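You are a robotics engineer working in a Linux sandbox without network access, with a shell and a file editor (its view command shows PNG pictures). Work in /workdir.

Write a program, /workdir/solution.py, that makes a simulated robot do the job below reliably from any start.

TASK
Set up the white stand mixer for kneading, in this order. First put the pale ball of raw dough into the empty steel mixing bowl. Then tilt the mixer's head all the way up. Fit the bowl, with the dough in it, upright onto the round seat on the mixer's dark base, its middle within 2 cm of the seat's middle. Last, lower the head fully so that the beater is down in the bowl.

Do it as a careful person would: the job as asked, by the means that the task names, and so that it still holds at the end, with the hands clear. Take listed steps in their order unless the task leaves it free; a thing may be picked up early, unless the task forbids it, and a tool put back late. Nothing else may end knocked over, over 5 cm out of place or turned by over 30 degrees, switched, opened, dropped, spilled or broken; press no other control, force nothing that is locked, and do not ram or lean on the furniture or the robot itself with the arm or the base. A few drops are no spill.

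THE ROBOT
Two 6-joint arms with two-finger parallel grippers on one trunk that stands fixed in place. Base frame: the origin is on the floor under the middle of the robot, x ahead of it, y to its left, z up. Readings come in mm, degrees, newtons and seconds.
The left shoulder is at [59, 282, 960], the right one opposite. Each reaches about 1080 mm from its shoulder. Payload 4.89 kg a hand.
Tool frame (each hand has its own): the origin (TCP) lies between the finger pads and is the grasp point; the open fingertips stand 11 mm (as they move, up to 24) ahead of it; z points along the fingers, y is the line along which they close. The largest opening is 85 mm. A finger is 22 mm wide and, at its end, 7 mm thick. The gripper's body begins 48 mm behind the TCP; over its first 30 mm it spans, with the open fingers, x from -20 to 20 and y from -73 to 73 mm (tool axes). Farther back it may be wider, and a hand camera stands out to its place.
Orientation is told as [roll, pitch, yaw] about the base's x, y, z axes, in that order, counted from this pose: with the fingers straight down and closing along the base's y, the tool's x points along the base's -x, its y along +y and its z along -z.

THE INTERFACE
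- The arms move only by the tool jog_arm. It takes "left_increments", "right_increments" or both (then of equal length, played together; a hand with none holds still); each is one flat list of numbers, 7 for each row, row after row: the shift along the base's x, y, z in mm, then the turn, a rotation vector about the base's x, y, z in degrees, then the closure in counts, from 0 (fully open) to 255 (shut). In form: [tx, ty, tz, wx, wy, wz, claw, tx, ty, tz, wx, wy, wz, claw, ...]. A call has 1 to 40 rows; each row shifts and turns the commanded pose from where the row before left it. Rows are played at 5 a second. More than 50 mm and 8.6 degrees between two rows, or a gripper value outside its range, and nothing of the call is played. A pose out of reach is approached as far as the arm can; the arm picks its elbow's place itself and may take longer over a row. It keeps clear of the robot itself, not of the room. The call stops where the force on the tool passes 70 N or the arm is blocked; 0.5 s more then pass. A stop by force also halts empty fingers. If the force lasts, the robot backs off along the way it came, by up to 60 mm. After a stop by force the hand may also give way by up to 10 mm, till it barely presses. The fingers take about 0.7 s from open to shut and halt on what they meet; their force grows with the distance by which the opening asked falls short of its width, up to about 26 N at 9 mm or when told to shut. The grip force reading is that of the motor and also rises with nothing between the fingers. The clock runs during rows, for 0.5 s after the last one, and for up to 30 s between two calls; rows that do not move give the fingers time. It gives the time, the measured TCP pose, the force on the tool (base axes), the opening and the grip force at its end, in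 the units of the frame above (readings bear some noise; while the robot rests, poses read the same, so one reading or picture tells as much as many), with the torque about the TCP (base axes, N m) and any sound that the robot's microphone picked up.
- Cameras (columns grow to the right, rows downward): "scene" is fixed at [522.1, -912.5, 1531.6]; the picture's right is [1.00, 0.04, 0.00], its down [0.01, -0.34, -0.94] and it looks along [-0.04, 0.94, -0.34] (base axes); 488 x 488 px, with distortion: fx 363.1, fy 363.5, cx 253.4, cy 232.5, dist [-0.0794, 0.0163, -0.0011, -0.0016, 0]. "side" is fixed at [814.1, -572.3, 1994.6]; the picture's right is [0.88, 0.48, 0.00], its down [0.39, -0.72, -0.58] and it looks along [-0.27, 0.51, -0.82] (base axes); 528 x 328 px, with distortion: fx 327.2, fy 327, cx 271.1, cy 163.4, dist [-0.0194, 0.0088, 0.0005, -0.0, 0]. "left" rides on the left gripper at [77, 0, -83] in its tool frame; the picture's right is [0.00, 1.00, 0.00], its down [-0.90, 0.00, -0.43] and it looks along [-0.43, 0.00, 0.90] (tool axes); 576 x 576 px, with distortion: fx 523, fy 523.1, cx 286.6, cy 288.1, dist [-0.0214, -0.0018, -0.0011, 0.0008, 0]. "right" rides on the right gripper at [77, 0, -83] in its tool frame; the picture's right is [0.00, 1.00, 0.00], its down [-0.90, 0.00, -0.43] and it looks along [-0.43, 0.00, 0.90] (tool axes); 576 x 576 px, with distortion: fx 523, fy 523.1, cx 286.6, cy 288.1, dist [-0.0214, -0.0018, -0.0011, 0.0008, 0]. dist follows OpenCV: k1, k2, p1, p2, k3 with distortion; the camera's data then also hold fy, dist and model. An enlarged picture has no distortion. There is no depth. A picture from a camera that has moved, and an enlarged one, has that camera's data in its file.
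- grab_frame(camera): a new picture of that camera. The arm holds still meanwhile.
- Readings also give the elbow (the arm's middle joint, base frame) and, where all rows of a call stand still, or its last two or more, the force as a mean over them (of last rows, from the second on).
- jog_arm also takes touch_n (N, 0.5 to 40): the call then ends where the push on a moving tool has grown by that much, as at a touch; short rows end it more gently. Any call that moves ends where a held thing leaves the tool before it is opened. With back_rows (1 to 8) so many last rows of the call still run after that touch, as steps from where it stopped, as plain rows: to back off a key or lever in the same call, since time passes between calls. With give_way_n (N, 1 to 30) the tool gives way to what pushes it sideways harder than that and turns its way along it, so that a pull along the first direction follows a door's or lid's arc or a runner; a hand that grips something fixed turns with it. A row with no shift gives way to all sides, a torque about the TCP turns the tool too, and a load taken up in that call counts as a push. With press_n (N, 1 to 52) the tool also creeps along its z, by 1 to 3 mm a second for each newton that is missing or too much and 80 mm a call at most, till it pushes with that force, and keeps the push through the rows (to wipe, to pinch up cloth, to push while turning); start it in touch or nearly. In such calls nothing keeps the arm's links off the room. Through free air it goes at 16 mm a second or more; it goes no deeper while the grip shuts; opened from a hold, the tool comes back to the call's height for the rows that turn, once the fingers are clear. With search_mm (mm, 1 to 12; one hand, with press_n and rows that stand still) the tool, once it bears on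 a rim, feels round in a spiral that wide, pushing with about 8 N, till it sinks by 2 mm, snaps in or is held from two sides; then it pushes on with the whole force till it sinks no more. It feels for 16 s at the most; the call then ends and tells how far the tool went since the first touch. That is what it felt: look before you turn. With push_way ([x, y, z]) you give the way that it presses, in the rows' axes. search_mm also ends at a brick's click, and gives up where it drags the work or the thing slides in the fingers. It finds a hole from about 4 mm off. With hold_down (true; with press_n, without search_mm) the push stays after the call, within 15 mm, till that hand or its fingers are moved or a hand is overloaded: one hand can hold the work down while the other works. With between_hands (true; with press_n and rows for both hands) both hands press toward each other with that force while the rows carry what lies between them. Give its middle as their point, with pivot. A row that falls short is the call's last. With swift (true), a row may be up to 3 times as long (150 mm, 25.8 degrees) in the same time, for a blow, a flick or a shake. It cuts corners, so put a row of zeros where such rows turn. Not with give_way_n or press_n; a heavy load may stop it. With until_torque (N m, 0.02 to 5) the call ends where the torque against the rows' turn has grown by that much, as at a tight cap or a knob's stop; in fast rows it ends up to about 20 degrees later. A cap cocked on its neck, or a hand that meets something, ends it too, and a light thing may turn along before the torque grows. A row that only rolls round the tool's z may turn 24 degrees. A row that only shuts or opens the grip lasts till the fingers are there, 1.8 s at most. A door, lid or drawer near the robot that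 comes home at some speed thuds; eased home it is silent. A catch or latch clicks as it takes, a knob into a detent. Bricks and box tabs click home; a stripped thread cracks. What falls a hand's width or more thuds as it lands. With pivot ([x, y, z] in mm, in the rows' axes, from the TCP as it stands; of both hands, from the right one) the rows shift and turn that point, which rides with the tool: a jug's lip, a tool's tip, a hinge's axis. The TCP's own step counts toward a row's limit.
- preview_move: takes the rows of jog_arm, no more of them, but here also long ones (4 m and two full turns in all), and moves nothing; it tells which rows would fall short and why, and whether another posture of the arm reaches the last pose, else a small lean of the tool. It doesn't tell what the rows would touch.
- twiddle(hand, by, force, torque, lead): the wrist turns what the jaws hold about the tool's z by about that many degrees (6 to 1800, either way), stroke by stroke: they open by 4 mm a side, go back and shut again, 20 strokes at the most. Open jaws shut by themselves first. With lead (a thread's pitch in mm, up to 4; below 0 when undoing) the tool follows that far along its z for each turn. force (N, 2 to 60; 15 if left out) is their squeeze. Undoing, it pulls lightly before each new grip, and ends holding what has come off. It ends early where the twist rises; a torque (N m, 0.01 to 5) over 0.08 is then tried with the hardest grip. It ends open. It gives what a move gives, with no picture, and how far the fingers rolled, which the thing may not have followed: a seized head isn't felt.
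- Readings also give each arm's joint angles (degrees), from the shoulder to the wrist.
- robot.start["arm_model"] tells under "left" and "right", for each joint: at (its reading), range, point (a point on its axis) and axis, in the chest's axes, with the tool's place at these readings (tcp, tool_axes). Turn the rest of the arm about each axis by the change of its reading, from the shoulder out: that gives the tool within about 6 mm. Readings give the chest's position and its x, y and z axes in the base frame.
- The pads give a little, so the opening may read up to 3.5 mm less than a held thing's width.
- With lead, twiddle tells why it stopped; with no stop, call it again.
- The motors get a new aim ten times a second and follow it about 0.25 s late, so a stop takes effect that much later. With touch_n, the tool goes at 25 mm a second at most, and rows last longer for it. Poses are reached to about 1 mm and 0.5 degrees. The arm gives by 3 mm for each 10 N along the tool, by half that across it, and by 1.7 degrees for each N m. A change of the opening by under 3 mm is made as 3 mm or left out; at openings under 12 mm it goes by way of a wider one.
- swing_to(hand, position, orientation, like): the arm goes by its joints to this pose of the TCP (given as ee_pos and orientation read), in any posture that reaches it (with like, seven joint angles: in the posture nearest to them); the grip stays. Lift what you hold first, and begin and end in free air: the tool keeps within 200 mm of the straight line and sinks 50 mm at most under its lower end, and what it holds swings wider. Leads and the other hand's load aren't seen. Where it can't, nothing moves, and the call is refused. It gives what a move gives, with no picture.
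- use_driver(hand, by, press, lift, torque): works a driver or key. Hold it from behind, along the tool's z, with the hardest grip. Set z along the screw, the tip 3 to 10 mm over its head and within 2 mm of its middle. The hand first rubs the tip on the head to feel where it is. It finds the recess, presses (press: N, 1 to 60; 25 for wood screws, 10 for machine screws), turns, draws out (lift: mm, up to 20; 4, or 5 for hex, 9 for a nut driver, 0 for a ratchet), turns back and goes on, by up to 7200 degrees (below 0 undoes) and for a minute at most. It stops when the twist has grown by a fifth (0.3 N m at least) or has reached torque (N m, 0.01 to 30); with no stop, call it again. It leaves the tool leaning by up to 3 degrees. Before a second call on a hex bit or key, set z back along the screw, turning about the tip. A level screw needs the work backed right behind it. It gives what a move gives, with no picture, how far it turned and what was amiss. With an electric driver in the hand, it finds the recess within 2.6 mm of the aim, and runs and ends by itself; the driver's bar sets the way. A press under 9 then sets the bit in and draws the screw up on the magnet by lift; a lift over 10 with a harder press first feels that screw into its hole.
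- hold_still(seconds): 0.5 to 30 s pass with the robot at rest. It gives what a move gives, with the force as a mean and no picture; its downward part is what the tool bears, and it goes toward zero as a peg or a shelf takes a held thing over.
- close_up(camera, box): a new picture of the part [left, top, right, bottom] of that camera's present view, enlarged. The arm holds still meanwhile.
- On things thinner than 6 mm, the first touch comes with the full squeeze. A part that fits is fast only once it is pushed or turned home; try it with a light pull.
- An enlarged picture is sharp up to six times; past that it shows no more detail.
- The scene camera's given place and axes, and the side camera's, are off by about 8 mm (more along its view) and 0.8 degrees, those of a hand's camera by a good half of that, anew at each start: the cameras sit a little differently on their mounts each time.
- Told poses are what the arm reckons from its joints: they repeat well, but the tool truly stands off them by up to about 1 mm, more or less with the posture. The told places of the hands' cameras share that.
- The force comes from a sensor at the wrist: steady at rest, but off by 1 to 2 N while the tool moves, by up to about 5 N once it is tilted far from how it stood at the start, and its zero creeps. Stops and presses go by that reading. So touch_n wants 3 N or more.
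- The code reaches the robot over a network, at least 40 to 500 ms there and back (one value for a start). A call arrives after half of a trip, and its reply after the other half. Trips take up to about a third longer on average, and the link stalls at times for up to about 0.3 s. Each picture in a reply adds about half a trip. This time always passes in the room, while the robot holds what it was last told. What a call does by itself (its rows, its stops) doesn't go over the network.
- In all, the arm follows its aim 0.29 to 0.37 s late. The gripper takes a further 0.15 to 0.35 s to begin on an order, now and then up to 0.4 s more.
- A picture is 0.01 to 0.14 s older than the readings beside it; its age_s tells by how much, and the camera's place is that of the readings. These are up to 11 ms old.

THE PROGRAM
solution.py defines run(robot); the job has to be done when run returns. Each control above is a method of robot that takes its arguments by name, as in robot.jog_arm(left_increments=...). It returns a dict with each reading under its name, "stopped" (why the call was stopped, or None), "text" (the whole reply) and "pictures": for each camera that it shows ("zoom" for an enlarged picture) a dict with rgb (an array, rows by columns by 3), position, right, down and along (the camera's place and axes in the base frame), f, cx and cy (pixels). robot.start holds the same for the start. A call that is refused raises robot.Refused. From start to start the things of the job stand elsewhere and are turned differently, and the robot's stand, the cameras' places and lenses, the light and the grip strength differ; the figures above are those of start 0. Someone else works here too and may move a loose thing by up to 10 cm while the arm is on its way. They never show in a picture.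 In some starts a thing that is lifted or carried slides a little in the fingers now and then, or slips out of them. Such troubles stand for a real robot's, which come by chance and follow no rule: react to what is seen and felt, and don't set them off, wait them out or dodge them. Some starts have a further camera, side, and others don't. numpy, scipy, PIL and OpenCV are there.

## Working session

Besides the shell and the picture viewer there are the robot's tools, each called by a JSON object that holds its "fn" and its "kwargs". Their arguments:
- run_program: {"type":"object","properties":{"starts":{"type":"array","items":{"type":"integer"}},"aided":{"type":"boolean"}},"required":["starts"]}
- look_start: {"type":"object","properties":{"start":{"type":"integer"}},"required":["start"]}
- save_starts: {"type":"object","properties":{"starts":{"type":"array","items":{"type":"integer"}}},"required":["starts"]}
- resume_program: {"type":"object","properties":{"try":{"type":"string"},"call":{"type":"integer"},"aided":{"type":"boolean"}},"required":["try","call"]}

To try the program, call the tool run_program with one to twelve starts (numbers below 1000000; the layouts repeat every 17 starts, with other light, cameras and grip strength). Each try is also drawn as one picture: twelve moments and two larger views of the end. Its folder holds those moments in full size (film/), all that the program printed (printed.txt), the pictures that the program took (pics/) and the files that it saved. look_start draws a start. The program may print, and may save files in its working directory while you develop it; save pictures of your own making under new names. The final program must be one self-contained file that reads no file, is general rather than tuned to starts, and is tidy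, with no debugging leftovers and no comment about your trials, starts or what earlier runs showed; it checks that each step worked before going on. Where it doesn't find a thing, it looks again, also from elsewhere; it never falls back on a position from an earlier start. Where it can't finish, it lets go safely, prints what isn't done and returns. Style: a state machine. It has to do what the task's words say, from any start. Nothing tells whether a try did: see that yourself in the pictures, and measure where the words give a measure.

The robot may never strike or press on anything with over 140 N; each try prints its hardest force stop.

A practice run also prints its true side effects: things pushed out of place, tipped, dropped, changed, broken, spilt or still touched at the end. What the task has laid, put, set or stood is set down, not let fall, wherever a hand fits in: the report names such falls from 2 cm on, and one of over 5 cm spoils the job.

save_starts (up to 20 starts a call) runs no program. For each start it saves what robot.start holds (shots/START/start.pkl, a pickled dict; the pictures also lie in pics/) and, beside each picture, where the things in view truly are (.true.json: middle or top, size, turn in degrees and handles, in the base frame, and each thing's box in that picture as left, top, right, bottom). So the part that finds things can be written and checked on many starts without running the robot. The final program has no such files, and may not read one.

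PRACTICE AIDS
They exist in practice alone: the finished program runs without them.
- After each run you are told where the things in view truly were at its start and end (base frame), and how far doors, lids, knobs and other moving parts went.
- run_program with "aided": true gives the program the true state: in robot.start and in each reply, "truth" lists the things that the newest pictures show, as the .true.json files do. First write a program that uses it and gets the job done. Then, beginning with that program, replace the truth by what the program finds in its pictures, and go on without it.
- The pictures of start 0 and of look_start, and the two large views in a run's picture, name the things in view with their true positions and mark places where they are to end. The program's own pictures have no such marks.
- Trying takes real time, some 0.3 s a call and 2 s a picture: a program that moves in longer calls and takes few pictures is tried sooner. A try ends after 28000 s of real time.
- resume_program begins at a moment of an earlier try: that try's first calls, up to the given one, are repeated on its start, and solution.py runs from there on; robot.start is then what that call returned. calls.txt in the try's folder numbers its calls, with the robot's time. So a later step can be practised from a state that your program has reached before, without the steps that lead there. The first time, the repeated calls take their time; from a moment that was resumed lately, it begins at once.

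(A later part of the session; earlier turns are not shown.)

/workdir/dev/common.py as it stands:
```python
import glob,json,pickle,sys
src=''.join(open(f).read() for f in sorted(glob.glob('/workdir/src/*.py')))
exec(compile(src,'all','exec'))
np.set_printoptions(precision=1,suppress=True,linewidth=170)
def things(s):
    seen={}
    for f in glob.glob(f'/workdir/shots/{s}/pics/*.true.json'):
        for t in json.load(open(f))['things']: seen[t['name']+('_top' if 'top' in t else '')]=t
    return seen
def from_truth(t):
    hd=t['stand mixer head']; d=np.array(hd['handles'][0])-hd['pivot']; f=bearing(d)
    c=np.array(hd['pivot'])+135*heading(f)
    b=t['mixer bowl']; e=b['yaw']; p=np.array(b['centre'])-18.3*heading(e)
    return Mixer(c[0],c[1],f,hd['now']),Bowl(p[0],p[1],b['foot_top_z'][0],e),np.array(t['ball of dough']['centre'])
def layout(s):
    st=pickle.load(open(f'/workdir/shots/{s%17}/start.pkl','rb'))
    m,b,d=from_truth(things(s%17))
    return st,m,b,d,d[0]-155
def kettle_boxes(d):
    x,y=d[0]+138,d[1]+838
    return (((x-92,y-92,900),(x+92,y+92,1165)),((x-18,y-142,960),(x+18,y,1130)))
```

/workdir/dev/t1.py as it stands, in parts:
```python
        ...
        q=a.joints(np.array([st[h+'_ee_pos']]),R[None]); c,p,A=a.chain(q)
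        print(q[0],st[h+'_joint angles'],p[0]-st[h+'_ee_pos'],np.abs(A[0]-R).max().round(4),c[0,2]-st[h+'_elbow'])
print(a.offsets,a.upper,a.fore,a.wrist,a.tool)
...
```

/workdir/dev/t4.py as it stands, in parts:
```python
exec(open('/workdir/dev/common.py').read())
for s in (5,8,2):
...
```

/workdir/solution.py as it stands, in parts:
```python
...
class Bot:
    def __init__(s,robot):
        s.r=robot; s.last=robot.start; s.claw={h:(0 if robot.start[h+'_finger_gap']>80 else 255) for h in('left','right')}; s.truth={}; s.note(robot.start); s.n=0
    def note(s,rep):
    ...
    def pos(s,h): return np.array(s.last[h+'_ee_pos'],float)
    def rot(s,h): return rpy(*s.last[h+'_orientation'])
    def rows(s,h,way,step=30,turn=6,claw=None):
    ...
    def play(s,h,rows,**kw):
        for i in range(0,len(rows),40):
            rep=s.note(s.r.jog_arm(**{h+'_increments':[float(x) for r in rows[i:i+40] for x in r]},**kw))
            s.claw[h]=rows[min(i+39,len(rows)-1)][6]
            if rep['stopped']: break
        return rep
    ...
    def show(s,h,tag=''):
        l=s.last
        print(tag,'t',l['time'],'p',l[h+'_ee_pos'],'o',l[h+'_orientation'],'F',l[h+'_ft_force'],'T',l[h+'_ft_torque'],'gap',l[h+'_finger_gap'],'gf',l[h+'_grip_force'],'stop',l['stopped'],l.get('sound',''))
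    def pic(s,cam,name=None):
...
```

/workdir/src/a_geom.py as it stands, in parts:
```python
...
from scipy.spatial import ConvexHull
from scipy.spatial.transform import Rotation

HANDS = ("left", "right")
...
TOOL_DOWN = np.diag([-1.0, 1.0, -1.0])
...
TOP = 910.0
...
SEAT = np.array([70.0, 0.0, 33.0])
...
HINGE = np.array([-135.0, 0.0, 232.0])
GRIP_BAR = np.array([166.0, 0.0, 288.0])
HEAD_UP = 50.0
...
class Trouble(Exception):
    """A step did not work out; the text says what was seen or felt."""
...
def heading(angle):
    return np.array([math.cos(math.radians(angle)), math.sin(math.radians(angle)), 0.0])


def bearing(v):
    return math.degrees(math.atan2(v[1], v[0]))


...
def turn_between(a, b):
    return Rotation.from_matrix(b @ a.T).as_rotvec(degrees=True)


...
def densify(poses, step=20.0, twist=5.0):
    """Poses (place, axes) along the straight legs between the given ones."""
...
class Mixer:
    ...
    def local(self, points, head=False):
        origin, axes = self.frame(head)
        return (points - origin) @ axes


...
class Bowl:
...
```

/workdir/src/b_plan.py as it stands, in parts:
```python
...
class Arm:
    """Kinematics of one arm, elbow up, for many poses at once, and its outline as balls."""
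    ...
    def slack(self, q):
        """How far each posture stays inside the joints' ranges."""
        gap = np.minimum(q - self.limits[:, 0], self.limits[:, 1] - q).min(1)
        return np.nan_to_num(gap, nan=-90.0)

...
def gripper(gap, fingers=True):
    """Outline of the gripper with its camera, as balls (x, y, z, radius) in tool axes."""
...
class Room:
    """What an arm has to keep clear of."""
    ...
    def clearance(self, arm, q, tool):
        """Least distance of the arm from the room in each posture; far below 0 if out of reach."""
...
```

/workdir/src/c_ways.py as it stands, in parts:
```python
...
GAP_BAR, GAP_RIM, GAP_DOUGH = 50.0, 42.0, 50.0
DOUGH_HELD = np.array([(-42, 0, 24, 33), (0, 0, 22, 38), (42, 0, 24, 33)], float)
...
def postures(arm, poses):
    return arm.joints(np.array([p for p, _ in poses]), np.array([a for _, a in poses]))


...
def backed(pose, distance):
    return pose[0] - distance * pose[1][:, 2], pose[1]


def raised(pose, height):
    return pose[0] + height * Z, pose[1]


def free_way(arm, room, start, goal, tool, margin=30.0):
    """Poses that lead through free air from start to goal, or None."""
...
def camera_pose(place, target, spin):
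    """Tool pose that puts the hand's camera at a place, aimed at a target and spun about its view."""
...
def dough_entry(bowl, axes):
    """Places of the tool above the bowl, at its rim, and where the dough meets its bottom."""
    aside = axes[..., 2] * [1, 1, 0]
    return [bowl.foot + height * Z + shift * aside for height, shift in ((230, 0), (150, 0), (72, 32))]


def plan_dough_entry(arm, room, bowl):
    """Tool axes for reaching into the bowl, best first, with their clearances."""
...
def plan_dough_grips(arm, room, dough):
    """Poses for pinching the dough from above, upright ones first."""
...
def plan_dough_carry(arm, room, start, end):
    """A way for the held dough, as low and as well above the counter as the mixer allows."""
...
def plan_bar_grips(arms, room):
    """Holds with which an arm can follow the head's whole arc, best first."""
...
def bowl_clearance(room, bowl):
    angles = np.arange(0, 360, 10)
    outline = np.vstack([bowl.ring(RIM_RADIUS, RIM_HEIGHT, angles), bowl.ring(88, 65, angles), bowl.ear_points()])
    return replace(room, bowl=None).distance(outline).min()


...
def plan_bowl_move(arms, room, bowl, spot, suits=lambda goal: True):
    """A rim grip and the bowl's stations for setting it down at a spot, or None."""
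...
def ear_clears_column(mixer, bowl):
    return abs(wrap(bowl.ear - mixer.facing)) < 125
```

```bash
cd /workdir; sed -i 's/from scipy.spatial.transform import Rotation$/from scipy.spatial.transform import Rotation, Slerp/' src/a_geom.py
cat > src/f_body.py <<'E'

# ---------------------------------------------------------------- moving

FAST, STEADY, GENTLE, SLOW = (38.0, 7.0), (22.0, 4.5), (12.0, 2.5), (5.0, 1.5)


def counts(gap):
    """The closure that gives an opening."""
    return float(np.clip(255 - 3 * gap, 0, 255))


def paced(poses, pace):
    """One pose for each row along a way, easing at its ends and corners."""
    places = np.array([p for p, _ in poses])
    turns = Rotation.from_matrix([a for _, a in poses])
    steps = np.diff(places, axis=0)
    legs = 1e-3 + np.maximum(np.linalg.norm(steps, axis=1) / pace[0],
                             np.degrees((turns[1:] * turns[:-1].inv()).magnitude()) / pace[1])
    marks = np.concatenate([[0], np.cumsum(legs)])
    bends = np.linalg.norm(np.diff(steps / legs[:, None], axis=0), axis=1) > 12
    easy = marks[np.concatenate([[True], bends, [True]])]
    at = [0.0]
    while at[-1] < marks[-1]:
        at.append(min(marks[-1], at[-1] + min(1.0, 7 / pace[0] + 0.5 * np.abs(easy - at[-1]).min())))
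    return list(zip(np.column_stack([np.interp(at, marks, column) for column in places.T]),
                    Slerp(marks, turns)(at).as_matrix()))


class Body:
    """The robot's hands: their readings, what they were last told, and moves along poses."""

    def __init__(self, robot):
        self.robot = robot
        self.readings = dict(robot.start)
        self.arms = {hand: Arm(robot.start, hand) for hand in HANDS}
        self.aim = {hand: self.pose(hand) for hand in HANDS}
        self.closure = {hand: counts(self.gap(hand)) for hand in HANDS}

    def pose(self, hand):
        turned = Rotation.from_euler("xyz", self.readings[hand + "_orientation"], degrees=True)
        return np.array(self.readings[hand + "_ee_pos"], float), turned.as_matrix() @ TOOL_DOWN

    def gap(self, hand):
        return self.readings[hand + "_finger_gap"]

    def force(self, hand):
        return np.array(self.readings[hand + "_ft_force"], float)

    def balls(self, hand):
        q = np.delete(self.readings[hand + "_joint angles"], 2)[None]
        centres, radii = self.arms[hand].balls(q, gripper(self.gap(hand)))
        return centres[0], radii

    def picture(self, camera):
        return self.robot.grab_frame(camera=camera)["pictures"][camera]

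    def play(self, hand, poses, **options):
        """Play one row to each pose. Returns why the robot stopped early, or None."""
        for first in range(0, len(poses), 40):
            rows = []
            for place, axes in poses[first:first + 40]:
                rows += [*(place - self.aim[hand][0]), *turn_between(self.aim[hand][1], axes), self.closure[hand]]
                self.aim[hand] = place, axes
            reply = self.robot.jog_arm(**{hand + "_increments": [float(v) for v in rows]}, **options)
            self.readings.update(reply)
            stop = reply["stopped"]
            place, axes = self.pose(hand)
            if not stop and (np.linalg.norm(place - self.aim[hand][0]) > 4 + 0.5 * np.linalg.norm(self.force(hand))
                             or np.linalg.norm(turn_between(axes, self.aim[hand][1])) > 7):
                stop = "the hand fell short of its aim"
            if stop:
                self.aim[hand] = place, axes
                return stop
        return None

    def move(self, hand, poses, pace=STEADY):
        stop = self.play(hand, paced([self.aim[hand], *poses], pace)[1:])
        if stop:
            raise Trouble(f"the {hand} hand stopped on its way: {stop}")

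    def feel(self, hand, poses, force):
        """Move slowly until the push has grown by a force. Returns whether that ended the move."""
        return bool(self.play(hand, paced([self.aim[hand], *poses], SLOW)[1:], touch_n=force))

    def set_gap(self, hand, gap):
        if abs(self.closure[hand] - counts(gap)) > 1:
            self.closure[hand] = counts(gap)
            self.play(hand, [self.aim[hand]])

    def resting_force(self, hand):
        self.play(hand, [self.aim[hand]] * 4)
        return self.force(hand)

    def room_for(self, hand, room):
        """The room with the other arm in it."""
        centres, radii = self.balls(other(hand))
        return replace(room, balls=(centres[10::2], radii[10::2] + 15))

    def travel(self, hand, room, goal, load=None):
        """Go through free air to a pose. Returns False, without moving, if there is no way."""
        tool = gripper(self.gap(hand))
        way = free_way(self.arms[hand], self.room_for(hand, room), self.aim[hand], goal,
                       tool if load is None else np.vstack([tool, load]))
        if way is not None:
            self.move(hand, way[1:], FAST if load is None else STEADY)
        return way is not None


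def other(hand):
    return HANDS[1 - HANDS.index(hand)]

E
cat > src/g_job.py <<'E'

# ---------------------------------------------------------------- the job

BAR_RADIUS = float(np.linalg.norm(GRIP_BAR - HINGE))
BAR_RISE = math.degrees(math.asin((GRIP_BAR - HINGE)[2] / BAR_RADIUS))
SEAT_AIM = SEAT + [3, 0, 0]
SEATED_WITHIN = 10.0


class Job:
    """The state machine: each state does one step, checks it, and names the next state."""

    def __init__(self, robot):
        self.body = Body(robot)
        self.eyes = Eyes(self.body)
        self.room = None
        self.dough = None

    @property
    def mixer(self):
        return self.room.mixer

    @property
    def bowl(self):
        return self.room.bowl

    # -- looking

    def view(self, hand, target, side, rise, distance, spin=0):
        """Bring a hand's camera as near as may be to the asked side of a target and take a picture."""
        options = list(itertools.product(range(-90, 91, 15), (0, -10, 10, -20, 20, -30), (0, -60, 60, 130, 200),
                                         (0, -35, 35)))
        options.sort(key=lambda o: abs(o[0]) + 1.5 * abs(o[1]) + 0.2 * abs(o[2]) + 0.5 * abs(o[3]))
        arm, room = self.body.arms[hand], self.body.room_for(hand, self.room)
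        poses = []
        for more_side, more_rise, farther, more_spin in options:
            up = math.radians(min(rise + more_rise, 88))
            place = target + (distance + farther) * (math.cos(up) * heading(side + more_side) + math.sin(up) * Z)
            poses.append(camera_pose(place, target, spin + more_spin))
        q = postures(arm, poses)
        good = (room.clearance(arm, q, gripper(85)) > 45) & (arm.slack(q) > 6)
        self.body.set_gap(hand, 85)
        for index in np.flatnonzero(good)[:60:10]:
            if self.body.travel(hand, self.room, poses[index]):
                return [self.eyes.shoot(hand)]
        return []

    def park(self, hand):
        """Take a hand out of the other's way, its camera on the middle of the counter."""
        side = 1 if hand == "left" else -1
        target = self.bowl.foot + 100 * Z if hand == "left" else np.array([750, -200, 1000.0])
        self.body.set_gap(hand, 85)
        if not self.body.travel(hand, self.room, camera_pose(np.array([370, side * 590, 1440.0]), target, 0)):
            raise Trouble(f"the {hand} hand has no way back")

    def look_at_mixer(self, tilt):
        """Find the mixer and its head's tilt anew, and the bowl with it."""
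        self.room = replace(self.room, mixer=replace(self.mixer, tilt=tilt))
        target = self.mixer.place(np.array([40, 0, 170 + 1.2 * tilt]))
        views = []
        for hand in sorted(HANDS, key=lambda h: -self.body.pose(h)[0][0]):
            views += self.view(hand, target, 135 if hand == "left" else 215, 35, 620)
        self.room = self.eyes.find_mixer_and_bowl(views, self.room)

    def look_at_bowl(self):
        """Find the bowl, its ear and the dough in it from above."""
        target = self.bowl.foot + 110 * Z
        views = []
        for hand in sorted(HANDS, key=lambda h: -self.body.pose(h)[0][0]):
            views += self.view(hand, target, 110 if hand == "left" else 240, 68 if hand == "left" else 50, 440)
        self.room = replace(self.room, bowl=self.eyes.find_bowl(views, self.room, with_ear=True))
        return views

    # -- states

    def survey(self):
        views = []
        for hand, side in zip(HANDS, (1, -1)):
            for place, target, spin in (((400, 300, 1530), (720, 330, 930), 0),
                                        ((400, 330, 1540), (830, 30, 1020), 30)):
                place, target = (np.array(p, float) * [1, side, 1] for p in (place, target))
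                pose = camera_pose(place, target, side * spin)
                if self.room is None:
                    self.body.move(hand, [pose], FAST)
                elif not self.body.travel(hand, self.room, pose):
                    continue
                views.append(self.eyes.shoot(hand))
        self.room, self.dough = self.eyes.find_all(views)
        return "put_dough"

    def dough_plan(self):
        for hand in sorted(HANDS, key=lambda h: abs(self.body.arms[h].base[1] * self.body.arms[h].mirror[1] - self.dough[1])):
            arm = self.body.arms[hand]
            entries, gaps = plan_dough_entry(arm, self.room, self.bowl)
            grips = plan_dough_grips(arm, self.room, self.dough)
            if gaps[0] < 6 or not grips:
                continue
            for entry in entries[gaps > gaps[0] - 3][:24:6]:
                end = (dough_entry(self.bowl, entry)[0], entry)
                rolls = postures(arm, [end, *grips])[:, 5]
                costs = np.abs(rolls[1:] - rolls[0]) + [8 * math.degrees(math.acos(min(1, -a[2, 2]))) for _, a in grips]
                for index in np.argsort(costs)[:2]:
                    if plan_dough_carry(arm, self.room, raised(grips[index], 80), end):
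                        return hand, grips[index][1], entry
        return None

    def make_room(self):
        """Set the bowl where a hand with the dough can reach into it."""
        hand = "left" if self.dough[1] > 0 else "right"
        self.look_at_bowl()
        spots = [replace(self.bowl, x=self.room.edge + inset, y=self.bowl.y + shift, z=TOP)
                 for inset in (70, 100, 140) for shift in range(-180, 181, 30)]
        spots = [spot for spot in spots if bowl_clearance(self.room, replace(spot, ear=90)) > 20]
        gaps = [min(11, plan_dough_entry(self.body.arms[hand], self.room, spot)[1][0]) for spot in spots]
        ranked = sorted(zip(gaps, spots), key=lambda o: 0.02 * np.linalg.norm(o[1].foot - self.bowl.foot) - o[0])
        for gap, spot in ranked[:5]:
            plan = gap > 7 and plan_bowl_move(self.body.arms, self.room, self.bowl, spot.foot)
            if plan:
                self.carry_bowl(*plan)
                self.look_at_bowl()
                return "put_dough"
        raise Trouble("there is no place for the bowl where the dough can be put in")

    def put_dough(self):
        body = self.body
        plan = self.dough_plan()
        if plan is None:
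            return "make_room"
        hand, axes, entry = plan
        self.park(other(hand))
        self.pick_dough(hand, axes)

        arm = body.arms[hand]
        way = plan_dough_carry(arm, self.room, body.aim[hand], (dough_entry(self.bowl, entry)[0], entry))
        if way is None:
            raise Trouble("there is no way to carry the dough to the bowl")
        body.move(hand, way[1:])
        for _ in range(3):
            before = self.bowl
            self.room = replace(self.room, bowl=self.eyes.find_bowl([self.eyes.shoot(other(hand))], self.room))
            if np.linalg.norm(self.bowl.foot - before.foot) < 15:
                break
            entries, gaps = plan_dough_entry(arm, self.room, self.bowl)
            entry = entries[0]
            if gaps[0] < 0 or not body.travel(hand, self.room, (dough_entry(self.bowl, entry)[0], entry), DOUGH_HELD):
                raise Trouble("the bowl has been moved out of reach")
        above, mouth, bottom = ((place, entry) for place in dough_entry(self.bowl, entry))
        body.move(hand, [above, mouth], GENTLE)
        body.feel(hand, [raised(bottom, -10)], 6)
        note("dough down", body.pose(hand)[0], body.force(hand))
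        body.set_gap(hand, GAP_DOUGH)
        body.move(hand, [mouth, above], GENTLE)

        views = self.look_at_bowl()
        if not self.eyes.dough_in_bowl(views, self.room):
            raise Trouble("the dough is not seen in the bowl")
        return "raise_head"

    def pick_dough(self, hand, axes):
        body = self.body
        body.set_gap(hand, 85)
        for _ in range(4):
            if not body.travel(hand, self.room, backed((self.dough, axes), 150)):
                raise Trouble("there is no way to the dough")
            before, self.dough = self.dough, self.eyes.find_dough([self.eyes.shoot(hand)], self.room, self.dough)
            if np.linalg.norm(self.dough - before) < 20:
                break
        grip = (self.dough + 3 * Z, axes)
        body.move(hand, [backed(grip, 50)])
        empty = body.resting_force(hand)
        body.feel(hand, [grip], 22)
        body.set_gap(hand, 17)
        body.resting_force(hand)
        body.move(hand, [backed(grip, 30), raised(grip, 80)], GENTLE)
        weight = (empty - body.resting_force(hand))[2]
        note("dough weight", weight, body.gap(hand), body.readings[hand + "_grip_force"])
        if weight < 2:
            raise Trouble("the dough did not come up with the fingers")

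    def raise_head(self):
        self.look_at_mixer(self.mixer.tilt)
        self.swing_head(+1)
        self.look_at_mixer(HEAD_UP)
        if self.mixer.tilt < HEAD_UP - 3:
            raise Trouble(f"the head is seen at {self.mixer.tilt:.0f} degrees only")
        return "seat_bowl"

    def lower_head(self):
        self.swing_head(-1)
        self.look_at_mixer(0)
        if self.mixer.tilt > 2:
            raise Trouble(f"the head is still seen at {self.mixer.tilt:.0f} degrees")
        return "done"

    def swing_head(self, way):
        """Take the head by its bar and bring it to its upper (+1) or lower (-1) stop."""
        body = self.body
        for grip in plan_bar_grips(body.arms, self.room)[:12]:
            hand = grip.hand
            self.park(other(hand))
            body.set_gap(hand, GAP_BAR)
            if body.travel(hand, self.room, backed(grip.pose(self.mixer), 90)):
                break
        else:
            raise Trouble("no hand can reach the head's bar")
        note(grip)
        self.eyes.shoot(hand)
        hold = grip.pose(self.mixer)
        body.move(hand, [backed(hold, 30)])
        empty = body.resting_force(hand)
        if body.feel(hand, [hold], 6):
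            body.move(hand, [backed(body.aim[hand], 4)], SLOW)
        body.set_gap(hand, 0)
        if not 6 < body.gap(hand) < 22:
            raise Trouble("the fingers did not close on the head's bar")
        self.follow_arc(grip, way, empty)
        body.set_gap(hand, GAP_BAR)
        body.move(hand, [backed(body.aim[hand], 30), backed(body.aim[hand], 90)], GENTLE)

    def follow_arc(self, grip, way, empty):
        """Lead the bar round the hinge in small steps, yielding across the arc, until the stop is felt."""
        body, hand = self.body, grip.hand
        rough = []
        stalled = 0
        for _ in range(120):
            place, _ = body.pose(hand)
            bar = place - grip.pose(self.mixer)[0] + self.mixer.place(GRIP_BAR, head=True)
            rise = math.asin(np.clip((bar[2] - TOP - HINGE[2]) / BAR_RADIUS, -1, 1))
            tilt = math.degrees(rise) - BAR_RISE
            self.room = replace(self.room, mixer=replace(self.mixer, tilt=float(np.clip(tilt, 0, HEAD_UP))))
            outward = math.cos(rise) * self.mixer.forward + math.sin(rise) * Z
            onward = way * np.cross(outward, self.mixer.sideways)
            force = body.force(hand) - empty
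            push = -force @ onward
            left = HEAD_UP - tilt if way > 0 else tilt
            usual = np.median(rough[-4:]) if rough else 0
            note("  tilt %.1f push %.1f out %.1f side %.1f gap %.1f" % (tilt, push, force @ outward, force @ self.mixer.sideways, body.gap(hand)))
            if body.gap(hand) < 5:
                raise Trouble("the bar has left the fingers")
            if push > 56 or (left < 7 and stalled >= 2 and push > usual + 18):
                break
            step = 9.0 if left > 9 and push < 30 else 3.0
            shift = (step * onward + np.clip(force @ outward / 6, -4, 4) * outward
                     + np.clip(force @ self.mixer.sideways / 10, -2, 2) * self.mixer.sideways)
            ahead = replace(self.mixer, tilt=self.mixer.tilt + way * math.degrees(step / BAR_RADIUS))
            goal = (body.aim[hand][0] + shift, grip.pose(ahead)[1])
            body.play(hand, densify([body.aim[hand], goal], 3.5)[1:])
            if (body.pose(hand)[0] - place) @ onward < 0.35 * step:
                stalled += 1
            else:
                stalled = 0
                rough.append(push)
        for _ in range(4):
            force = body.force(hand) - empty
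            if np.linalg.norm(force) > 6:
                body.play(hand, [(body.aim[hand][0] + force / 7, body.aim[hand][1])] * 2)
        if left > 7:
            raise Trouble(f"the head is stuck at {tilt:.0f} degrees")

    def seat_bowl(self):
        self.look_at_bowl()
        plan = plan_bowl_move(self.body.arms, self.room, self.bowl, self.mixer.place(SEAT_AIM),
                              lambda goal: ear_clears_column(self.mixer, goal))
        if plan is None:
            raise Trouble("there is no way to bring the bowl to the seat")
        self.carry_bowl(*plan)
        self.look_at_mixer(self.mixer.tilt)
        off = self.mixer.local(self.bowl.foot) - SEAT
        note("bowl off", off)
        if np.linalg.norm(off) > SEATED_WITHIN:
            return "seat_bowl"
        return "lower_head"

    def carry_bowl(self, grip, stations):
        """Pinch the bowl's rim, take it along the stations and set it down under the last."""
        body, hand = self.body, grip.hand
        note(grip, stations[-1])
        self.park(other(hand))
        body.set_gap(hand, GAP_RIM)
        hold = grip.pose(self.bowl)
        if not body.travel(hand, self.room, backed(hold, 80)):
            raise Trouble("there is no way to the bowl's rim")
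        seen = self.eyes.find_bowl([self.eyes.shoot(hand), self.eyes.shoot(other(hand))], self.room)
        moved = np.linalg.norm(seen.foot - self.bowl.foot)
        self.room = replace(self.room, bowl=seen)
        if moved > 14:
            raise Trouble("the bowl has been moved")
        hold = grip.pose(self.bowl)
        body.move(hand, [backed(hold, 50)])
        empty = body.resting_force(hand)
        if body.feel(hand, [hold], 6):
            raise Trouble("a finger has met the bowl's rim")
        body.set_gap(hand, 0)
        if not 2 < body.gap(hand) < 16:
            raise Trouble("the fingers did not close on the bowl's rim")
        body.move(hand, [raised(hold, stations[0].z - self.bowl.z)], SLOW)
        weight = (empty - body.resting_force(hand))[2]
        note("bowl weight", weight, body.gap(hand), body.readings[hand + "_grip_force"], body.readings[hand + "_ft_torque"])
        self.eyes.shoot(other(hand))
        if weight < 3:
            raise Trouble("the bowl did not come up with the fingers")
        body.move(hand, [grip.pose(station) for station in stations[1:]], GENTLE)
        self.room = replace(self.room, bowl=stations[-1])
        self.eyes.shoot(other(hand))
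        self.set_down(hand, weight)
        body.set_gap(hand, GAP_RIM)
        self.room = replace(self.room, bowl=replace(self.bowl, z=self.bowl.z - 22))
        body.move(hand, [backed(body.aim[hand], 65)], GENTLE)

    def set_down(self, hand, weight):
        body = self.body
        loaded = body.resting_force(hand)[2]
        body.feel(hand, [raised(body.aim[hand], -45)], 4)
        for _ in range(12):
            note("  set down", body.pose(hand)[0], body.force(hand), body.readings[hand + "_ft_torque"], body.gap(hand))
            if body.force(hand)[2] - loaded > weight - 1:
                return
            body.play(hand, [raised(body.aim[hand], -1.5)])


def run(robot):
    job = Job(robot)
    state = "survey"
    for _ in range(10):
        if state == "done":
            break
        note("STATE", state, job.body.readings["time"])
        state = getattr(job, state)()
E
cat > dev/truth_eyes.py <<'E'

import pickle
np.set_printoptions(precision=1,suppress=True,linewidth=170)
def note(*a): print(*[round(float(x),1) if isinstance(x,(float,np.floating)) else x for x in a])
class Eyes:
    def __init__(s,body):
        s.body=body; s.t={}; s.n=0; s.take(body.robot.start); s.d0=np.array(s.t['ball of dough']['centre'])
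    def take(s,rep):
        for t in rep['truth']: s.t[t['name']+('_top' if 'top' in t else '')]=t
    def shoot(s,hand):
        rep=s.body.robot.grab_frame(camera=hand); s.take(rep); s.n+=1
        p=dict(rep['pictures'][hand]); p.update(hand=hand,truth=dict(s.t),fresh=[t['name'] for t in rep['truth']],readings={k:v for k,v in s.body.readings.items() if k not in('pictures','truth')},n=s.n)
        import traceback; p['by']=[f.name for f in traceback.extract_stack()[-5:-1]]
        pickle.dump(p,open('v%02d.pkl'%s.n,'wb'))
        return p
    def mixer(s):
        hd=s.t['stand mixer head']; d=np.array(hd['handles'][0])-hd['pivot']; f=bearing(d)
        c=np.array(hd['pivot'])+135*heading(f); return Mixer(c[0],c[1],f,hd['now'])
    def bowl(s):
        b=s.t['mixer bowl']; p=np.array(b['centre']); e=bearing(np.array(b['handles'][0])-p); p=p-18.3*heading(e)
        return Bowl(p[0],p[1],p[2]-75,e)
    def find_all(s,views):
        x,y=s.d0[0]+138,s.d0[1]+838
        return Room(s.d0[0]-155,s.mixer(),s.bowl(),(((x-92,y-92,900),(x+92,y+92,1165)),((x-18,y-142,960),(x+18,y,1130)))),np.array(s.t['ball of dough']['centre'])
    def find_mixer_and_bowl(s,views,room): return replace(room,mixer=s.mixer(),bowl=s.bowl())
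    def find_bowl(s,views,room,with_ear=False): return s.bowl()
    def find_dough(s,views,room,near): return np.array(s.t['ball of dough']['centre'])
    def dough_in_bowl(s,views,room): return np.linalg.norm((np.array(s.t['ball of dough']['centre'])-room.bowl.foot)[:2])<50
E
cat src/a_geom.py src/b_plan.py src/c_ways.py src/f_body.py dev/truth_eyes.py src/g_job.py > solution.py
cat > dev/fake.py <<'E'
"kinematic stand-in robot, to catch crashes offline"
import sys,pickle,os
exec(open('/workdir/dev/common.py').read().split("src=")[0])
exec(open('/workdir/solution.py').read())
import glob,json
class Fake:
    class Refused(Exception): pass
    def __init__(s,n):
        s.start=pickle.load(open(f'/workdir/shots/{n}/start.pkl','rb'))
        s.start['truth']=[t for f in glob.glob(f'/workdir/shots/{n}/pics/*.true.json') for t in json.load(open(f))['things']]
        s.r={k:v for k,v in s.start.items()}; s.b=Body(s); s.p={h:s.b.pose(h) for h in HANDS}
    def grab_frame(s,camera): return dict(truth=[],pictures={camera:{}})
    def jog_arm(s,**k):
        for h in HANDS:
            if h+'_increments' in k:
                rows=np.array(k[h+'_increments']).reshape(-1,7); assert len(rows)<=40
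                for r in rows:
                    assert np.linalg.norm(r[:3])<=50 and np.linalg.norm(r[3:6])<=8.6
                    p,R=s.p[h]; s.p[h]=(p+r[:3],Rotation.from_rotvec(r[3:6],degrees=True).as_matrix()@R); s.r['time']+=.2
                    q=postures(s.b.arms[h],[s.p[h]])[0]
                    if np.isnan(q).any(): print('UNREACHABLE',h,s.p[h][0])
                s.r[h+'_ee_pos']=list(s.p[h][0]); s.r[h+'_orientation']=list(Rotation.from_matrix(s.p[h][1]@TOOL_DOWN).as_euler('xyz',degrees=True))
                s.r[h+'_joint angles']=list(np.insert(q,2,0)); s.r[h+'_finger_gap']=max(10,(255-r[6])/3)
                s.r[h+'_ft_force']=[0,0,-5 if r[6]>190 else 0]
        return dict(s.r,stopped=None)
os.makedirs('/tmp/fk',exist_ok=True); os.chdir('/tmp/fk')
import time
_n=note
for n in map(int,sys.argv[1:]):
    t=time.time(); j=Job(Fake(n)); note=lambda *a:None
    j.eyes.dough_in_bowl=lambda *a:True
    try:
        j.survey(); r=j.put_dough(); 
        if r=='make_room': j.make_room()
        j.look_at_mixer(0); j.look_at_bowl()
        print(n,r,j.body.readings['time'],time.time()-t)
    except Trouble as e: print(n,'TROUBLE',e)
E
python3 dev/fake.py 0 1 4 8 14 16
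```

```text
0 raise_head 56.000000000000256 1.1635398864746094
1 raise_head 53.800000000000225 1.2901525497436523
4 make_room 48.80000000000015 14.24333643913269
8 raise_head 53.00000000000021 1.0495550632476807
14 make_room 47.20000000000013 12.855860233306885
16 make_room 49.000000000000156 14.646392107009888
```

```bash
cd /workdir; python3 - <<'E'
s=open('dev/truth_eyes.py').read()
s=s.replace("def note(*a): print(*[round(float(x),1) if isinstance(x,(float,np.floating)) else x for x in a])","def note(*a): print(*[round(float(x),1) if isinstance(x,(float,np.floating)) else x for x in a],file=open('log.txt','a'))")
open('dev/truth_eyes.py','w').write(s)
E
cat src/a_geom.py src/b_plan.py src/c_ways.py src/f_body.py dev/truth_eyes.py src/g_job.py > solution.py
```

```text
(no output)
```

{"fn": "run_program", "kwargs": {"starts": [0,8], "aided": true}}

```text
start 0: the program crashed; ended at 302 s after 168 calls; force stops 1, the hardest at 96 N; side effects: mixer was pushed out of place; mixer head is still touched; picture: runs/006_start0/film.png
truly, at the start (base frame, mm): ball of dough middle [680.0, -350.0, 929.0]; mixer bowl top [616.0, 219.0, 916.0], turned 0.0 degrees; stand mixer head middle [715.0, -105.0, 1196.0], turned to -0.0 degrees (shut 0.0, open 50.0); mixer bowl middle [634.0, 219.0, 985.0], turned 0.0 degrees; stand mixer middle [704.0, -106.0, 1022.0], turned -88.0 degrees; kettle switch middle [721.0, 433.0, 948.0], turned to 0.0 degrees (shut 0.0, open 14.0); kettle lid middle [819.0, 485.0, 1125.0], turned to -0.0 degrees (shut 0.0, open 82.0); kettle middle [818.0, 457.0, 1024.0], turned -90.0 degrees
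truly, at the end (base frame, mm): ball of dough middle [632.0, 218.0, 951.0]; stand mixer head middle [873.0, -103.0, 1276.0], turned to 50.0 degrees (shut 0.0, open 50.0); mixer bowl middle [634.0, 219.0, 985.0], turned 0.0 degrees; stand mixer middle [729.0, -113.0, 1051.0], turned -86.0 degrees; stand mixer beater middle [700.0, -115.0, 1274.0], turned to -0.0 degrees (shut 0.0, open 180.0); stand mixer speed dial middle [915.0, -173.0, 1212.0], turned to 0.0 degrees (shut 0.0, open 120.0)
truly, parts that move: stand mixer head turns from 0 (shut) to 50 (open) degrees: -0 at the start, -0 to 50 on the way, 50 at the end; kettle switch turns from 0 (shut) to 14 (open) degrees: 0 at the start, 0 to 0 on the way, 0 at the end; kettle lid turns from 0 (shut) to 82 (open) degrees: -0 at the start, -0 to -0 on the way, -0 at the end; stand mixer speed dial turns from 0 (shut) to 120 (open) degrees: 0 at the start, 0 to 0 on the way, 0 at the end; stand mixer beater turns from 0 (shut) to 180 (open) degrees: 0 at the start, 0 to 0.2 on the way, -0 at the end; top oven counter drawer slides from 0 (shut) to 475 (open) mm: 0 at the start, 0 to 0 on the way, 0 at the end; second oven counter drawer slides from 0 (shut) to 475 (open) mm: 0 at the start, 0 to 0 on the way, 0 at the end
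Traceback (most recent call last):
  File "solution.py", line 1059, in run
    state = getattr(job, state)()
  File "solution.py", line 913, in raise_head
    self.swing_head(+1)
    ~~~~~~~~~~~~~~~^^^^
  File "solution.py", line 949, in swing_head
    body.move(hand, [backed(body.aim[hand], 30), backed(body.aim[hand], 90)], GENTLE)
    ~~~~~~~~~^^^^^^^^^^^^^^^^^^^^^^^^^^^^^^^^^^^^^^^^^^^^^^^^^^^^^^^^^^^^^^^^^^^^^^^^
  File "solution.py", line 671, in move
    raise Trouble(f"the {hand} hand stopped on its way: {stop}")
<run_path>.Trouble: the right hand stopped on its way: stopped in row 8 (right hand): the force on the tool passed its limit at 96 N (the readings are from after the stop); the commanded pose is now the measured one

start 8: the program crashed; ended at 226 s after 169 calls; force stops 0; side effects: mixer was pushed out of place; picture: runs/006_start8/film.png
truly, at the start (base frame, mm): ball of dough middle [680.0, -350.0, 929.0]; mixer bowl top [626.0, 204.0, 916.0], turned 0.0 degrees; stand mixer head middle [960.0, 9.0, 1196.0], turned to -0.0 degrees (shut 0.0, open 50.0); mixer bowl middle [644.0, 204.0, 985.0], turned 0.0 degrees; stand mixer middle [958.0, 20.0, 1022.0], turned -172.0 degrees; stand mixer speed dial middle [898.0, -74.0, 1198.0], turned to 0.0 degrees (shut 0.0, open 120.0)
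truly, at the end (base frame, mm): ball of dough middle [627.0, 215.0, 948.0]; mixer bowl top [626.0, 204.0, 916.0], turned 0.0 degrees; stand mixer head middle [924.0, -58.0, 1272.0], turned to 49.9 degrees (shut 0.0, open 50.0); mixer bowl middle [644.0, 204.0, 985.0], turned 0.0 degrees; stand mixer middle [863.0, 16.0, 1022.0], turned -140.0 degrees; kettle lid middle [819.0, 485.0, 1125.0], turned to -0.0 degrees (shut 0.0, open 82.0); stand mixer beater middle [815.0, 73.0, 1234.0], turned to 0.2 degrees (shut 0.0, open 180.0)
truly, parts that move: stand mixer head turns from 0 (shut) to 50 (open) degrees: -0 at the start, -0 to 50 on the way, 49.9 at the end; stand mixer speed dial turns from 0 (shut) to 120 (open) degrees: 0 at the start, 0 to 0 on the way, 0 at the end; kettle switch turns from 0 (shut) to 14 (open) degrees: 0 at the start, 0 to 0 on the way, 0 at the end; kettle lid turns from 0 (shut) to 82 (open) degrees: -0 at the start, -0 to -0 on the way, -0 at the end; stand mixer beater turns from 0 (shut) to 180 (open) degrees: 0 at the start, 0 to 0.2 on the way, 0.2 at the end; top oven counter drawer slides from 0 (shut) to 475 (open) mm: 0 at the start, 0 to 0 on the way, 0 at the end; second oven counter drawer slides from 0 (shut) to 475 (open) mm: 0 at the start, 0 to 0 on the way, 0 at the end
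Traceback (most recent call last):
  File "solution.py", line 1059, in run
    state = getattr(job, state)()
  File "solution.py", line 914, in raise_head
    self.look_at_mixer(HEAD_UP)
    ~~~~~~~~~~~~~~~~~~^^^^^^^^^
  File "solution.py", line 793, in look_at_mixer
    views += self.view(hand, target, 135 if hand == "left" else 215, 35, 620)
             ~~~~~~~~~^^^^^^^^^^^^^^^^^^^^^^^^^^^^^^^^^^^^^^^^^^^^^^^^^^^^^^^
  File "solution.py", line 775, in view
    if self.body.travel(hand, self.room, poses[index]):
       ~~~~~~~~~~~~~~~~^^^^^^^^^^^^^^^^^^^^^^^^^^^^^^^
  File "solution.py", line 697, in travel
    self.move(hand, way[1:], FAST if load is None else STEADY)
    ~~~~~~~~~^^^^^^^^^^^^^^^^^^^^^^^^^^^^^^^^^^^^^^^^^^^^^^^^^
  File "solution.py", line 671, in move
    raise Trouble(f"the {hand} hand stopped on its way: {stop}")
<run_path>.Trouble: the left hand stopped on its way: the hand fell short of its aim
```

```bash
cd /workdir; for d in runs/006* runs/007*; do echo $d; awk '!/tilt [0-9]/ || ++n%5==0' $d/log.txt | sed 's/np.float64//g; s/\(\.[0-9]\)[0-9]*/\1/g' | cut -c1-170; done
```

```text
runs/006_start0
STATE survey 0.0
STATE put_dough 14.2
dough weight 4.2 20.8 10.6
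dough down [625.8 219.2 977.5] [-0.7  0.  -0.1]
STATE raise_head 79.6
BarGrip(hand='right', flip=1, skew=0, pitch_down=10, pitch_up=-15)
  tilt 6.3 push 7.4 out -1.4 side -2.9 gap 10.5
  tilt 14.8 push 7.6 out -0.9 side 0.4 gap 10.5
  tilt 23.0 push 7.7 out -1.2 side -2.0 gap 10.5
  tilt 31.5 push 7.2 out -2.2 side 1.2 gap 10.5
  tilt 40.1 push 6.1 out -0.9 side 0.6 gap 10.8
  tilt 44.1 push 6.1 out -0.6 side -1.2 gap 10.8
  tilt 46.9 push 4.1 out 0.2 side -1.1 gap 10.8
  tilt 49.6 push 2.9 out 1.3 side -0.9 gap 10.8
  tilt 51.2 push 15.2 out -1.9 side 0.3 gap 10.8
  tilt 52.9 push 14.6 out -1.6 side 0.9 gap 10.8
  tilt 54.6 push 14.5 out -2.5 side -1.8 gap 10.8
  tilt 56.1 push 13.3 out -4.1 side 0.0 gap 10.8
  tilt 57.8 push 12.8 out -4.2 side -0.1 gap 10.8
  tilt 59.3 push 16.5 out -2.9 side 1.2 gap 10.8
  tilt 61.0 push 15.5 out -3.3 side -1.0 gap 10.8
  tilt 62.3 push 14.5 out -3.0 side 0.7 gap 10.8
  tilt 63.6 push 14.5 out -5.0 side 0.4 gap 10.8
  tilt 64.6 push 13.7 out -3.6 side -0.4 gap 10.8
  tilt 65.5 push 13.2 out -4.5 side 0.3 gap 10.8
  tilt 66.0 push 12.8 out -4.1 side 1.4 gap 10.8
  tilt 66.1 push 11.0 out -0.5 side -1.8 gap 10.8
  tilt 66.3 push 10.5 out 1.2 side -4.3 gap 10.8
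  tilt 65.9 push 10.1 out 2.5 side -4.2 gap 10.8
  tilt 66.0 push 9.5 out 3.0 side -6.2 gap 10.8
runs/006_start8
STATE survey 0.0
STATE put_dough 11.2
dough weight 3.1 18.5 8.4
dough down [626.  211.4 974.3] [ 0.1 -1.   0.9]
STATE raise_head 66.3
BarGrip(hand='left', flip=1, skew=65, pitch_down=10, pitch_up=-18)
  tilt 6.5 push 6.9 out -4.8 side -2.6 gap 12.0
  tilt 15.2 push 8.1 out -0.7 side 0.8 gap 11.2
  tilt 23.5 push 6.8 out -1.0 side -0.1 gap 11.2
  tilt 32.1 push 6.4 out -2.3 side 1.6 gap 12.0
  tilt 40.4 push 5.7 out -2.2 side 1.0 gap 12.8
  tilt 44.5 push 4.1 out 0.4 side -1.7 gap 13.2
  tilt 47.4 push 2.3 out 1.6 side 1.4 gap 13.5
  tilt 49.5 push 12.9 out -0.4 side 4.1 gap 14.0
  tilt 51.1 push 15.3 out -2.1 side 2.2 gap 14.0
  tilt 52.9 push 14.0 out -3.4 side 0.3 gap 14.0
  tilt 54.4 push 14.4 out -4.1 side 0.6 gap 14.0
  tilt 56.1 push 13.9 out -3.8 side 0.4 gap 13.5
  tilt 57.0 push 12.2 out -0.9 side -4.7 gap 13.5
  tilt 57.1 push 16.0 out -0.0 side -6.1 gap 14.0
  tilt 57.3 push 15.9 out 1.8 side -10.5 gap 14.5
  tilt 57.7 push 15.6 out 1.9 side -11.4 gap 14.5
  tilt 58.0 push 15.4 out 4.0 side -10.6 gap 14.5
  tilt 58.5 push 15.3 out 3.0 side -10.5 gap 14.5
  tilt 58.7 push 15.3 out 3.3 side -10.0 gap 14.5
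  tilt 59.0 push 15.2 out 3.2 side -10.6 gap 14.0
  tilt 59.2 push 14.7 out 3.7 side -10.2 gap 14.0
  tilt 59.6 push 15.0 out 4.1 side -10.6 gap 14.0
  tilt 59.9 push 15.1 out 3.6 side -10.2 gap 14.0
  tilt 60.2 push 14.7 out 3.2 side -10.0 gap 14.0
runs/007*awk: fatal: cannot open file `runs/007*/log.txt' for reading: No such file or directory
```

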